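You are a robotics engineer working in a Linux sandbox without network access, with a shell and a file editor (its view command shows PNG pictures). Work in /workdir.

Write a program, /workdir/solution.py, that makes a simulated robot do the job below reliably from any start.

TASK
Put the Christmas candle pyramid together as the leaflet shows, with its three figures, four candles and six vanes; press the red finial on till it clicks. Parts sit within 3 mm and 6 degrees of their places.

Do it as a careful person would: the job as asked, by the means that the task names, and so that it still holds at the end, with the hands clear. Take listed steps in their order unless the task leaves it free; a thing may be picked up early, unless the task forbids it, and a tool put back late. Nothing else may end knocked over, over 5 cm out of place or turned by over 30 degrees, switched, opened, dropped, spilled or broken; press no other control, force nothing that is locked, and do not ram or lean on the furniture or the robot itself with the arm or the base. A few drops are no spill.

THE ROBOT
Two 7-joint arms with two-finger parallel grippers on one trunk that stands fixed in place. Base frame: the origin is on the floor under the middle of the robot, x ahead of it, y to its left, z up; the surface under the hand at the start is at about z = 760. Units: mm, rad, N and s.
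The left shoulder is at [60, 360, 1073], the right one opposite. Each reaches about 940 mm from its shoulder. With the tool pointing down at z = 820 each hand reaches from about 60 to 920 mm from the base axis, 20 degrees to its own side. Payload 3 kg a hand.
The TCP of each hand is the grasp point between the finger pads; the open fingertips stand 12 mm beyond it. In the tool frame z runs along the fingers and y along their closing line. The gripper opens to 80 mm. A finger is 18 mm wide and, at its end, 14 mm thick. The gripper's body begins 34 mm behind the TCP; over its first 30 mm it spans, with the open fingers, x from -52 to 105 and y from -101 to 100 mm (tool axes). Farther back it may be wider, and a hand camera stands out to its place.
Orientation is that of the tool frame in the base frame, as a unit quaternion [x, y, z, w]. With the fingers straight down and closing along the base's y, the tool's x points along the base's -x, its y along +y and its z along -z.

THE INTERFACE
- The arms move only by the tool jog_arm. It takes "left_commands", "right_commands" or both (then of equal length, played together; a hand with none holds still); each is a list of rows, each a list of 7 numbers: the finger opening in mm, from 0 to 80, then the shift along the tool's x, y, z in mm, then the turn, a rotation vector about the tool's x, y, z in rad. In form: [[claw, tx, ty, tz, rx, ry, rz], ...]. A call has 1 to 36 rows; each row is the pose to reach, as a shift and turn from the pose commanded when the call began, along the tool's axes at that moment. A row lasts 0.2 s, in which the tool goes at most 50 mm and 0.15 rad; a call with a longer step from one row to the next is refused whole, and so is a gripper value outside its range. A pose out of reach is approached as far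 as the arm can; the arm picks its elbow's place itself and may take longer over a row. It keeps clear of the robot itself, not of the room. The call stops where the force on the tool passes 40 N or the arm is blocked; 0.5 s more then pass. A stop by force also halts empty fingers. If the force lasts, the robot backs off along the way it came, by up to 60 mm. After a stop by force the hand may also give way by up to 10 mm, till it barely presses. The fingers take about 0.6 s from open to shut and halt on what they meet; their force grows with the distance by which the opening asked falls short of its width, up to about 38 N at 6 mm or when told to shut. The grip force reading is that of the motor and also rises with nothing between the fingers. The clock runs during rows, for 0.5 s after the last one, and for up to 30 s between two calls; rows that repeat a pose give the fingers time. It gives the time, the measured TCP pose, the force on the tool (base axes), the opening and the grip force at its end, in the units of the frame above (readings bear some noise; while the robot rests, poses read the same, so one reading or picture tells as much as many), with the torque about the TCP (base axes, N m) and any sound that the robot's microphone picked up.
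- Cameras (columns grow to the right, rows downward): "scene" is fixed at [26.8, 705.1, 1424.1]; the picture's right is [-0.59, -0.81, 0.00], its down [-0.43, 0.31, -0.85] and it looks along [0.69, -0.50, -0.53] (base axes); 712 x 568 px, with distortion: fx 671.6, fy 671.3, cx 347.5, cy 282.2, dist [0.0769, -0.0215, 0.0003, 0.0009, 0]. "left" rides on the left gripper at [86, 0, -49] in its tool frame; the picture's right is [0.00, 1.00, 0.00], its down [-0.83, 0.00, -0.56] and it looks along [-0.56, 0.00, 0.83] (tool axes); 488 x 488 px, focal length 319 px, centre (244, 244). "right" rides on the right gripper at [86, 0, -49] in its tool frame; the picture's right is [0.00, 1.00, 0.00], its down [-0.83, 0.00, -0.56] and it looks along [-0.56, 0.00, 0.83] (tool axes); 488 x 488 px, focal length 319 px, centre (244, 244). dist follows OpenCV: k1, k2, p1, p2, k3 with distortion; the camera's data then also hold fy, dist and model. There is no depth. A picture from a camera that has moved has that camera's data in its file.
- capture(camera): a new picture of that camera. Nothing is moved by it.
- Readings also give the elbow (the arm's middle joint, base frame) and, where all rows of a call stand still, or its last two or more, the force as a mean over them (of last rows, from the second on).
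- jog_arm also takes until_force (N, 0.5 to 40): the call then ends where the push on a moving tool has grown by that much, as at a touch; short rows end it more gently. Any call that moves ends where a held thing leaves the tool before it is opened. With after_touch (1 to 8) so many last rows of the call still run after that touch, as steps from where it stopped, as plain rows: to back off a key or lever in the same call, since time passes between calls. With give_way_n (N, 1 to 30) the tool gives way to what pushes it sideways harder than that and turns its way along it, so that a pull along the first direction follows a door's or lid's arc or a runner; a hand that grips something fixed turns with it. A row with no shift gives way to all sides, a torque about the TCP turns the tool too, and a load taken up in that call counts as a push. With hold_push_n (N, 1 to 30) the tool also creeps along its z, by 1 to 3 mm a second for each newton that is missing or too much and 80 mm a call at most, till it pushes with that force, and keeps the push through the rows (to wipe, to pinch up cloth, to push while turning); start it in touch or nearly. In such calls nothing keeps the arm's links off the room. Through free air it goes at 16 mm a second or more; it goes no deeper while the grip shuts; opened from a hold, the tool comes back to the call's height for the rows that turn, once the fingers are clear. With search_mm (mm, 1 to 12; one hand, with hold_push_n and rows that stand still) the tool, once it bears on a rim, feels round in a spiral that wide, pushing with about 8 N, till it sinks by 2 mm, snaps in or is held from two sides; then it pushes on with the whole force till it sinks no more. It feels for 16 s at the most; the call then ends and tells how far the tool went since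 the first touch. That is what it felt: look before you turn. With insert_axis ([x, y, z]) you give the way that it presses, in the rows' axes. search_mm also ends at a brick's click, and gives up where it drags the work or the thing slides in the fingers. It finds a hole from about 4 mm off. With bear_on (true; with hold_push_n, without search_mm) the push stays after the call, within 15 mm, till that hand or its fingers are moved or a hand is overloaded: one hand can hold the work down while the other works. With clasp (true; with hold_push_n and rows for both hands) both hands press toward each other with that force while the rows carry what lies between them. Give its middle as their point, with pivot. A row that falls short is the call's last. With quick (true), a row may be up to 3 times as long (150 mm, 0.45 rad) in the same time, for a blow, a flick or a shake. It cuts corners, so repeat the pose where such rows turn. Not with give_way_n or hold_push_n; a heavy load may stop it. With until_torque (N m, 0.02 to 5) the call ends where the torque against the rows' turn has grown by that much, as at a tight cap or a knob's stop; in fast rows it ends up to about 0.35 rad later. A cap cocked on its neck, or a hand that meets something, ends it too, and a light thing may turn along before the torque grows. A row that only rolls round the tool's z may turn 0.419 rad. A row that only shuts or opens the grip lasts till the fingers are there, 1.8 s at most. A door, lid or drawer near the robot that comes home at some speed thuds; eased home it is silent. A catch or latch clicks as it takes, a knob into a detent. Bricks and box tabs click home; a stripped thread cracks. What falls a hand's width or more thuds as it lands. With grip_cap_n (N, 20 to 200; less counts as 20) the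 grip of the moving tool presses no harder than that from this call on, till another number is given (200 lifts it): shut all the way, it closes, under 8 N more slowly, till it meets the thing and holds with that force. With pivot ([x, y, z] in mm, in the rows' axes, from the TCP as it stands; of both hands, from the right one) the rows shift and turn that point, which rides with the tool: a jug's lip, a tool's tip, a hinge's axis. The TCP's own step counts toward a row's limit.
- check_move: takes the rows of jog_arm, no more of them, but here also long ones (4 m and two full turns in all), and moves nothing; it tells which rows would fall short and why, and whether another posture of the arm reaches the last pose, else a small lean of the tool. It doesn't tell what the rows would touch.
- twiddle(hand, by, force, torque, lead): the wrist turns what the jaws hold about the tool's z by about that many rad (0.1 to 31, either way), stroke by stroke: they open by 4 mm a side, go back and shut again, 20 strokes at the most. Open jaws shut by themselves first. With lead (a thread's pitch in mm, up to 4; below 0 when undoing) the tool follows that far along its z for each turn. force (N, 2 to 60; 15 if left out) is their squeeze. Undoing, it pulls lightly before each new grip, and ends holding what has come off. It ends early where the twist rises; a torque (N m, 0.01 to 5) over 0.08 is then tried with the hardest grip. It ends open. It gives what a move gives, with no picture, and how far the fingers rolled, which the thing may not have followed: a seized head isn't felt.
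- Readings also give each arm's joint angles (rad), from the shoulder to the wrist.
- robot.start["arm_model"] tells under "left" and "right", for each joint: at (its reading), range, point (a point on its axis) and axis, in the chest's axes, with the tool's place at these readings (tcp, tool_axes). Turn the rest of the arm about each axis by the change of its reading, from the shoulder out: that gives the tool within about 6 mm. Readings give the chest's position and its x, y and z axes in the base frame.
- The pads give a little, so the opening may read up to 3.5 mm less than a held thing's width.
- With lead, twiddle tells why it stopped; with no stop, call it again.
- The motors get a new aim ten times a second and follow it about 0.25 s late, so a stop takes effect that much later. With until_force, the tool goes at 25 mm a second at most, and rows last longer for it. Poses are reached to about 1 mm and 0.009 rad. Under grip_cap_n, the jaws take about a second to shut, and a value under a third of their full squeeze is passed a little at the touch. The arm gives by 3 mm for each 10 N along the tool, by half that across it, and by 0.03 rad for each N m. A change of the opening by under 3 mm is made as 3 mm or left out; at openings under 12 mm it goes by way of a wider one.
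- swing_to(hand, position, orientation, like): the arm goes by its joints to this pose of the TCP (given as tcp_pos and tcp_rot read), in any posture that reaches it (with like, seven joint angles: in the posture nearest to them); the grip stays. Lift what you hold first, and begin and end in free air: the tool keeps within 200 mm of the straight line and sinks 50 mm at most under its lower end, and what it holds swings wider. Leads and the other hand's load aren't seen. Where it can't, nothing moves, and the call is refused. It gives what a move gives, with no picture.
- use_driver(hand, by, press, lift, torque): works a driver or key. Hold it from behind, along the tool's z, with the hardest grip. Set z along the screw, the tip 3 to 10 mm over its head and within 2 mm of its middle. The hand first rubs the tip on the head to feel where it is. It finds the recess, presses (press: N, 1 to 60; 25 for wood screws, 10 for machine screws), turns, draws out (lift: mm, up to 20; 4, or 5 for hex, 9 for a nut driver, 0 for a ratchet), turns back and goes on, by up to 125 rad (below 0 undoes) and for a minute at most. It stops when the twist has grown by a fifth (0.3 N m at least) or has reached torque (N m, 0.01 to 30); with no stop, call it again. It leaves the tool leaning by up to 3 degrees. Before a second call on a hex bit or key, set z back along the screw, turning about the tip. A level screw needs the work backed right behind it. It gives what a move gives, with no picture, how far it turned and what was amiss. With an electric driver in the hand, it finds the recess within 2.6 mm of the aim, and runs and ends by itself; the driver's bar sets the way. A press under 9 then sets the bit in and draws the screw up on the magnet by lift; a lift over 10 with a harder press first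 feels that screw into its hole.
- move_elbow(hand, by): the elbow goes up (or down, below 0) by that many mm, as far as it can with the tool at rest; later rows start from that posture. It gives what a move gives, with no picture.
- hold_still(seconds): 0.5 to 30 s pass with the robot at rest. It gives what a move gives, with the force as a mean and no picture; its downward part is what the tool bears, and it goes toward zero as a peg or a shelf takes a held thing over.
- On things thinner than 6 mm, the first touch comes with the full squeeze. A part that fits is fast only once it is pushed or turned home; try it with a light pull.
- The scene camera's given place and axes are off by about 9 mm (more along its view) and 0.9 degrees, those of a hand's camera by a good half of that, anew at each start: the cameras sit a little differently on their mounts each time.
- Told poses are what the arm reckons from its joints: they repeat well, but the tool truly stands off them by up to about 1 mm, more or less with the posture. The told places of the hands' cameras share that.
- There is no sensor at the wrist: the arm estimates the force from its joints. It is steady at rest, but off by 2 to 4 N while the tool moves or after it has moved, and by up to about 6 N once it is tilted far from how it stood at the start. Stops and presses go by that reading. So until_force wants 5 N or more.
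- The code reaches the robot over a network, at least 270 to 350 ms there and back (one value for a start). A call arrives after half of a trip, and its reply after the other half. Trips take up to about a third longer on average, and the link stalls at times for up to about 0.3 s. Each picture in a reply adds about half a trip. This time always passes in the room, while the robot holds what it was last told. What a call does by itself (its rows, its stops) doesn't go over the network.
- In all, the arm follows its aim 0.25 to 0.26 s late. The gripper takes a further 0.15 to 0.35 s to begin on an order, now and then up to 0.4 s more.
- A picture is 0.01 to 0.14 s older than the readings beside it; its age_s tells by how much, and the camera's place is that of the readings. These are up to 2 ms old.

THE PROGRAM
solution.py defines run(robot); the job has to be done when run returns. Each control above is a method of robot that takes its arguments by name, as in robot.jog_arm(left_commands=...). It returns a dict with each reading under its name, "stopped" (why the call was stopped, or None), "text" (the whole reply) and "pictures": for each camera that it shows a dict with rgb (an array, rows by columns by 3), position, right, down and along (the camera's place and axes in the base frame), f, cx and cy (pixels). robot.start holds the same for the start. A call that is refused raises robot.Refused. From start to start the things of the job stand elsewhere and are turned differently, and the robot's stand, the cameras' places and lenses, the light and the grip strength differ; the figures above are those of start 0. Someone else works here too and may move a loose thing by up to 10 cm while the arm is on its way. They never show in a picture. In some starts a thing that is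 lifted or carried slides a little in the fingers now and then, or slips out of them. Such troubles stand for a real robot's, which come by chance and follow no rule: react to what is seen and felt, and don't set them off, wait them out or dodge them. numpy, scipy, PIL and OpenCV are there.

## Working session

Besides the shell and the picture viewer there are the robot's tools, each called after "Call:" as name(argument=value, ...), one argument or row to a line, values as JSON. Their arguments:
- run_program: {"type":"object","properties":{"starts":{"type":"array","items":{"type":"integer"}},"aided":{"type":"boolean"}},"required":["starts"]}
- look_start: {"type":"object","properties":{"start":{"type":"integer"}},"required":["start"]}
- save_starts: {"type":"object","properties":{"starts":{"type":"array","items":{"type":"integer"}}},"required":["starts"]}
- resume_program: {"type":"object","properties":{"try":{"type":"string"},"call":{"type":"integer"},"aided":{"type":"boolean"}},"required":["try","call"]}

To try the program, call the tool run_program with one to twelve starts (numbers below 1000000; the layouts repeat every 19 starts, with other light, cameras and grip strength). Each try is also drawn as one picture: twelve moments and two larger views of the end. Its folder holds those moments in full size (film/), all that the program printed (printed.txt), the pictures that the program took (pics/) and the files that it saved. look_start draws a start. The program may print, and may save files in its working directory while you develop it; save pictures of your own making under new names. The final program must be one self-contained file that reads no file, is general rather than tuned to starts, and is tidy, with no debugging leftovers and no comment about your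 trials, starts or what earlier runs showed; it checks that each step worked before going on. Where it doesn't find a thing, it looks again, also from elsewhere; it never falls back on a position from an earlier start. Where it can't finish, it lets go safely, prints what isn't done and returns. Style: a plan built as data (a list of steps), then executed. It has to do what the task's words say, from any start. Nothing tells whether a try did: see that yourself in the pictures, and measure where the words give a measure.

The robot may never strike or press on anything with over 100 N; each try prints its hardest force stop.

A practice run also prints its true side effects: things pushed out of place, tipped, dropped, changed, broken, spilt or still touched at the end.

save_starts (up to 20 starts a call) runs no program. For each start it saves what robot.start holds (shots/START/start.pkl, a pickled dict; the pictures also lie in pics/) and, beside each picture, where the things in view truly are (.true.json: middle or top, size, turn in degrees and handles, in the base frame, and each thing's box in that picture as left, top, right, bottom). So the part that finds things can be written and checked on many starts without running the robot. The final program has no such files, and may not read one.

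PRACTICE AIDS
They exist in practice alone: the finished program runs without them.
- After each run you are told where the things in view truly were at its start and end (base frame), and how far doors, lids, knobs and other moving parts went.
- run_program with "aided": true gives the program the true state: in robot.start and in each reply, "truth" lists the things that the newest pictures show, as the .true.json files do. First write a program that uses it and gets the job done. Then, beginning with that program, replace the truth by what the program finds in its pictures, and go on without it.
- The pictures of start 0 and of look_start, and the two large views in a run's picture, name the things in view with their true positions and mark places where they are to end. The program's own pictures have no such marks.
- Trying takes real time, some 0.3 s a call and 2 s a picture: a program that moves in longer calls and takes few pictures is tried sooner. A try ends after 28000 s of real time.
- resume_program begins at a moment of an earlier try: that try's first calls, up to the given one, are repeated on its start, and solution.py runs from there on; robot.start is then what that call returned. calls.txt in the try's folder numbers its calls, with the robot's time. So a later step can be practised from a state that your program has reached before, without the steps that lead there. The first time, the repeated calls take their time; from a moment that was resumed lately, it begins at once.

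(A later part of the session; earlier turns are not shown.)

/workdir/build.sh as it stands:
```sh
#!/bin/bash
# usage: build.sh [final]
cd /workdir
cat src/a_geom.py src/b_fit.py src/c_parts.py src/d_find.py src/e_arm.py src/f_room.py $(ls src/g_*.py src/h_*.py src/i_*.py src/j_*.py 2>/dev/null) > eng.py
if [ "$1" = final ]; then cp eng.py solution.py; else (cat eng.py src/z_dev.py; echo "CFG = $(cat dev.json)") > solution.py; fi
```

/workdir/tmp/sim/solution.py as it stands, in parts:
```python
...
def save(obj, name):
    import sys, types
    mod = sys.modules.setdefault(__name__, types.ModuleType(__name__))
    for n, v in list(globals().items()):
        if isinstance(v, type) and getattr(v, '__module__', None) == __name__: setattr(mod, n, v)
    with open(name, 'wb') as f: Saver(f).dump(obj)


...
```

Call:
run_program(
  starts=[136,121,129,123],
  aided=false,
)

```text
start 136: the program crashed; ended at 478 s after 263 calls; force stops 0; side effects: none; picture: runs/041_start136/film.png
truly, at the start (base frame, mm): pyramid base middle [770.0, 20.0, 776.0], turned -90.0 degrees; pyramid turntable middle [700.0, 250.0, 785.0], turned -90.0 degrees; pyramid spindle middle [848.0, 413.0, 874.0], turned -90.0 degrees; little bear middle [593.0, 301.0, 776.0], turned -50.0 degrees; little spruce middle [738.0, 354.0, 803.0], turned -51.0 degrees; little spruce middle [805.0, 305.0, 803.0], turned -84.0 degrees; turned pillar middle [848.0, 457.0, 849.0], turned -90.0 degrees; turned pillar middle [848.0, 369.0, 849.0], turned -90.0 degrees; cross beam middle [647.0, -375.0, 776.0], turned 93.0 degrees; pyramid candle middle [848.0, 325.0, 807.0], turned -90.0 degrees; pyramid candle middle [848.0, 281.0, 807.0], turned -90.0 degrees; pyramid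 candle middle [848.0, 237.0, 807.0], turned -90.0 degrees; pyramid candle middle [848.0, 193.0, 807.0], turned -90.0 degrees; rotor hub middle [675.0, -175.0, 783.0], turned -90.0 degrees; rotor vane middle [587.0, -231.0, 772.0], turned -109.0 degrees; rotor vane middle [809.0, -209.0, 789.0], turned 0.0 degrees
truly, at the end (base frame, mm): pyramid base middle [770.0, 20.0, 776.0], turned -90.0 degrees; pyramid turntable middle [769.0, 19.0, 797.0], turned -92.0 degrees; pyramid spindle middle [770.0, 20.0, 870.0], turned -104.0 degrees; little bear middle [729.0, 19.0, 802.0], turned -92.0 degrees; little spruce middle [789.0, -16.0, 819.0], turned -173.0 degrees; little spruce middle [790.0, 53.0, 819.0], turned 177.0 degrees; turned pillar middle [848.0, 457.0, 849.0], turned -90.0 degrees; turned pillar middle [848.0, 369.0, 849.0], turned -90.0 degrees; cross beam middle [647.0, -375.0, 776.0], turned 93.0 degrees; pyramid candle middle [848.0, 325.0, 807.0], turned -90.0 degrees; pyramid candle middle [848.0, 281.0, 807.0], turned -90.0 degrees; pyramid candle middle [848.0, 237.0, 807.0], turned -90.0 degrees; pyramid candle middle [848.0, 193.0, 807.0], turned -90.0 degrees; rotor hub middle [675.0, -175.0, 783.0], turned -90.0 degrees; rotor vane middle [587.0, -231.0, 772.0], turned -109.0 degrees; rotor vane middle [809.0, -209.0, 789.0], turned 0.0 degrees
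facing 3 [0.74  0.509]
facing 3 [0.704 0.499]
The pyramid is put together.
Traceback (most recent call last):
  File "solution.py", line 2559, in run
    raise RuntimeError('end of the shortened test')
RuntimeError: end of the shortened test

start 121: the program crashed; ended at 590 s after 301 calls; force stops 0; side effects: none; picture: runs/041_start121/film.png
truly, at the start (base frame, mm): pyramid base middle [770.0, 120.0, 776.0], turned -90.0 degrees; pyramid turntable middle [700.0, 350.0, 785.0], turned -90.0 degrees; pyramid spindle middle [848.0, 513.0, 874.0], turned -90.0 degrees; little bear middle [566.0, 276.0, 776.0], turned -65.0 degrees; little spruce middle [806.0, 419.0, 803.0], turned 131.0 degrees; little spruce middle [744.0, 532.0, 803.0], turned 159.0 degrees; turned pillar middle [848.0, 557.0, 849.0], turned -90.0 degrees; turned pillar middle [848.0, 469.0, 849.0], turned -90.0 degrees; cross beam middle [645.0, -240.0, 776.0], turned -90.0 degrees; pyramid candle middle [848.0, 425.0, 807.0], turned -90.0 degrees; pyramid candle middle [848.0, 381.0, 807.0], turned -90.0 degrees; pyramid candle middle [848.0, 337.0, 807.0], turned -90.0 degrees; pyramid candle middle [848.0, 293.0, 807.0], turned -90.0 degrees; rotor hub middle [593.0, -72.0, 780.0], turned -59.0 degrees; rotor vane middle [809.0, -58.0, 789.0], turned 0.0 degrees; rotor vane middle [708.0, -151.0, 780.0], turned -116.0 degrees
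truly, at the end (base frame, mm): pyramid base middle [770.0, 120.0, 776.0], turned -90.0 degrees; pyramid turntable middle [770.0, 120.0, 797.0], turned -91.0 degrees; pyramid spindle middle [770.0, 120.0, 870.0], turned -126.0 degrees; little bear middle [730.0, 119.0, 802.0], turned -91.0 degrees; little spruce middle [791.0, 153.0, 819.0], turned 45.0 degrees; little spruce middle [790.0, 85.0, 819.0], turned -99.0 degrees; turned pillar middle [848.0, 557.0, 849.0], turned -90.0 degrees; turned pillar middle [848.0, 469.0, 849.0], turned -90.0 degrees; cross beam middle [645.0, -240.0, 776.0], turned -90.0 degrees; pyramid candle middle [848.0, 425.0, 807.0], turned -90.0 degrees; pyramid candle middle [848.0, 381.0, 807.0], turned -90.0 degrees; pyramid candle middle [848.0, 337.0, 807.0], turned -90.0 degrees; pyramid candle middle [848.0, 293.0, 807.0], turned -90.0 degrees; rotor hub middle [593.0, -72.0, 780.0], turned -59.0 degrees; rotor vane middle [809.0, -58.0, 789.0], turned 0.0 degrees; rotor vane middle [708.0, -151.0, 780.0], turned -116.0 degrees
seated the wrong way round on purpose
facing 3 [0.517 0.74 ]
facing 3 [0.773 0.513]
The pyramid is put together.
Traceback (most recent call last):
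  File "solution.py", line 2559, in run
    raise RuntimeError('end of the shortened test')
RuntimeError: end of the shortened test

start 129: the program crashed; ended at 569 s after 295 calls; force stops 0; side effects: none; picture: runs/041_start129/film.png
truly, at the start (base frame, mm): pyramid base middle [770.0, 120.0, 776.0], turned -90.0 degrees; pyramid turntable middle [700.0, 350.0, 785.0], turned -90.0 degrees; pyramid spindle middle [848.0, 513.0, 874.0], turned -90.0 degrees; little bear middle [800.0, 422.0, 786.0], turned 73.0 degrees; little spruce middle [738.0, 464.0, 803.0], turned 67.0 degrees; little spruce middle [573.0, 403.0, 793.0], turned 47.0 degrees; turned pillar middle [848.0, 557.0, 849.0], turned -90.0 degrees; turned pillar middle [848.0, 469.0, 849.0], turned -90.0 degrees; cross beam middle [612.0, -222.0, 775.0], turned -110.0 degrees; pyramid candle middle [848.0, 425.0, 807.0], turned -90.0 degrees; pyramid candle middle [848.0, 381.0, 807.0], turned -90.0 degrees; pyramid candle middle [848.0, 337.0, 807.0], turned -90.0 degrees; pyramid candle middle [848.0, 293.0, 807.0], turned -90.0 degrees; rotor hub middle [674.0, -68.0, 783.0], turned -89.0 degrees; rotor vane middle [716.0, -178.0, 780.0], turned -118.0 degrees; rotor vane middle [809.0, -100.0, 789.0], turned 1.0 degrees
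truly, at the end (base frame, mm): pyramid base middle [770.0, 120.0, 776.0], turned -90.0 degrees; pyramid turntable middle [771.0, 121.0, 797.0], turned -91.0 degrees; pyramid spindle middle [770.0, 120.0, 870.0], turned -124.0 degrees; little bear middle [731.0, 120.0, 802.0], turned -91.0 degrees; little spruce middle [792.0, 155.0, 819.0], turned -76.0 degrees; little spruce middle [791.0, 86.0, 819.0], turned 55.0 degrees; turned pillar middle [848.0, 557.0, 849.0], turned -90.0 degrees; turned pillar middle [848.0, 469.0, 849.0], turned -90.0 degrees; cross beam middle [612.0, -222.0, 775.0], turned -110.0 degrees; pyramid candle middle [848.0, 425.0, 807.0], turned -90.0 degrees; pyramid candle middle [848.0, 381.0, 807.0], turned -90.0 degrees; pyramid candle middle [848.0, 337.0, 807.0], turned -90.0 degrees; pyramid candle middle [848.0, 293.0, 807.0], turned -90.0 degrees; rotor hub middle [674.0, -68.0, 783.0], turned -89.0 degrees; rotor vane middle [716.0, -178.0, 780.0], turned -118.0 degrees; rotor vane middle [809.0, -100.0, 789.0], turned 1.0 degrees
seated the wrong way round on purpose
facing 3 [0.477 0.691]
facing 3 [0.686 0.522]
The pyramid is put together.
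Traceback (most recent call last):
  File "solution.py", line 2559, in run
    raise RuntimeError('end of the shortened test')
RuntimeError: end of the shortened test

start 123: the program crashed; ended at 459 s after 234 calls; force stops 0; side effects: none; picture: runs/041_start123/film.png
truly, at the start (base frame, mm): pyramid base middle [770.0, -30.0, 776.0], turned -90.0 degrees; pyramid turntable middle [700.0, 200.0, 785.0], turned -90.0 degrees; pyramid spindle middle [848.0, 363.0, 874.0], turned -90.0 degrees; little bear middle [737.0, 389.0, 786.0], turned -125.0 degrees; little spruce middle [710.0, 313.0, 803.0], turned -47.0 degrees; little spruce middle [812.0, 275.0, 803.0], turned -103.0 degrees; turned pillar middle [848.0, 407.0, 849.0], turned -90.0 degrees; turned pillar middle [848.0, 319.0, 849.0], turned -90.0 degrees; cross beam middle [622.0, -452.0, 776.0], turned -93.0 degrees; pyramid candle middle [848.0, 275.0, 807.0], turned -90.0 degrees; pyramid candle middle [848.0, 231.0, 807.0], turned -90.0 degrees; pyramid candle middle [848.0, 187.0, 807.0], turned -90.0 degrees; pyramid candle middle [848.0, 143.0, 807.0], turned -90.0 degrees; rotor hub middle [598.0, -218.0, 780.0], turned -159.0 degrees; rotor vane middle [809.0, -208.0, 789.0], turned 0.0 degrees; rotor vane middle [809.0, -259.0, 789.0], turned 0.0 degrees
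truly, at the end (base frame, mm): pyramid base middle [770.0, -30.0, 776.0], turned -90.0 degrees; pyramid turntable middle [770.0, -31.0, 797.0], turned -89.0 degrees; pyramid spindle middle [770.0, -30.0, 870.0], turned -123.0 degrees; little bear middle [730.0, -33.0, 802.0], turned -90.0 degrees; little spruce middle [791.0, -65.0, 819.0], turned -160.0 degrees; little spruce middle [790.0, 3.0, 819.0], turned 97.0 degrees; turned pillar middle [848.0, 407.0, 849.0], turned -90.0 degrees; turned pillar middle [848.0, 319.0, 849.0], turned -90.0 degrees; cross beam middle [622.0, -452.0, 776.0], turned -93.0 degrees; pyramid candle middle [848.0, 143.0, 807.0], turned -90.0 degrees; rotor hub middle [598.0, -218.0, 780.0], turned -159.0 degrees; rotor vane middle [809.0, -208.0, 789.0], turned 0.0 degrees; rotor vane middle [809.0, -259.0, 789.0], turned 0.0 degrees; rotor vane middle [809.0, -310.0, 789.0], turned 0.0 degrees; rotor vane middle [827.0, -395.0, 780.0], turned -113.0 degrees; rotor vane middle [709.0, -507.0, 776.0], turned -130.0 degrees
facing 3 [0.767 0.615]
facing 3 [0.749 0.607]
The pyramid is put together.
Traceback (most recent call last):
  File "solution.py", line 2559, in run
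    raise RuntimeError('end of the shortened test')
RuntimeError: end of the shortened test
```

```bash
cd /workdir; cp tmp/final_b.py solution.py
```

```text
(no output)
```

```bash
cd /workdir; ./build.sh final; cmp solution.py tmp/final_c.py && python -c "import solution; print(len(solution.PLAN))"; diff tmp/final_b.py solution.py; grep -n "print(\|open(\|truth\|CFG\|_os\|Mislead" solution.py; grep -n "^def push_till_click" -A16 solution.py | cut -c1-160; python - <<'E'
from PIL import Image, ImageDraw
import glob,os
def sheet(s,lo,hi,out,n=5,sz=320):
    fs=sorted([f for f in glob.glob(f'runs/040_start{s}/pics/*.png') if lo<=int(os.path.basename(f).split('_')[0])<=hi], key=lambda f:int(os.path.basename(f).split('_')[0]))
    W=Image.new('RGB',(n*sz,((len(fs)+n-1)//n)*sz))
    for i,f in enumerate(fs):
        im=Image.open(f).convert('RGB').resize((sz,sz)); ImageDraw.Draw(im).text((4,4),os.path.basename(f),fill='yellow'); W.paste(im,((i%n)*sz,(i//n)*sz))
    W.save(out)
sheet(122,125,152,'tmp/s122.png')
E
```

```text
31
2327a2328,2346
> class CheckFacing:
>     """The bear's head and tail are best told apart on the white turntable; the wrong way round, it counts as loose."""
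> 
>     name, needed, patience = 'check which way the bear faces', False, 1
> 
>     def advance(self, bench):
>         (bear,) = bench.all_of(BEAR)
>         pictures = look_closer(bench, bear.middle, 30, 170, 3, [bear])
>         before, shares, poses = bear.play.pose, [], []
>         for degrees in (0, 180):
>             bear.play.pose = before @ turn('z', degrees)
>             shares.append(refit(pictures, [bear], loosely=2, reach=6))
>             poses.append(bear.pose)
>         bear.play.pose = before
>         if shares[1] > shares[0] + 0.05:
>             bear.put(None, poses[1])
>         return True
> 
> 
2381a2401,2402
>     PUT_BEAR,
>     CheckFacing(),
2506:            print(f'{step.name}: {trouble}')
2533:        print(f'Giving up: {trouble}')
2536:    print('Not done: ' + '; '.join(undone) if undone else 'The pyramid is put together.')
2055:def push_till_click(arm):
2056-    """Pushes straight down, harder and harder, but no farther than a snap goes."""
2057-    start = arm.pose
2058-    for depth in (9, 13, 18, 24, 32):
2059-        if arm.clicked or arm.go((shift(0, 0, -depth) @ start, 1.0), yields=50, until_force=30) or distance(start, arm.pose) > 6:
2060-            break
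2061-    arm.go((arm.pose, 3), yields=50)
2062-
2063-
2064-def press_home(arm):
2065-    """Presses the held finial on; if it slides in the fingers instead, they take it by its cone. Tells whether it clicked."""
2066-    finial, pose = arm.held, arm.held.pose
2067-    push_till_click(arm)
2068-    if not arm.clicked:
2069-        arm.held = None
2070-        arm.go((pose_of(arm.pose[:3, :3], apply(pose, (0, 0, 34))), 3), opening=arm.width + 7)
2071-        arm.go(opening=0.0)
```

View /workdir/tmp/s122.png

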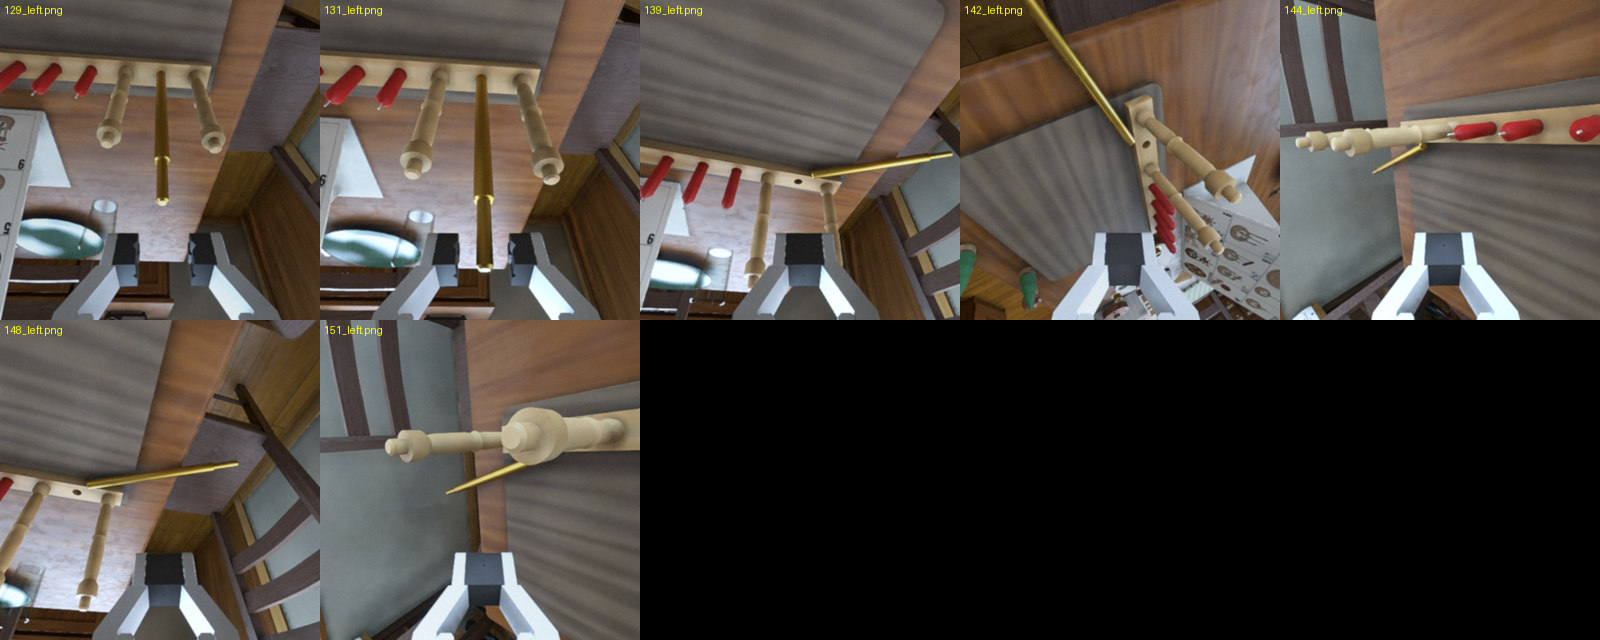

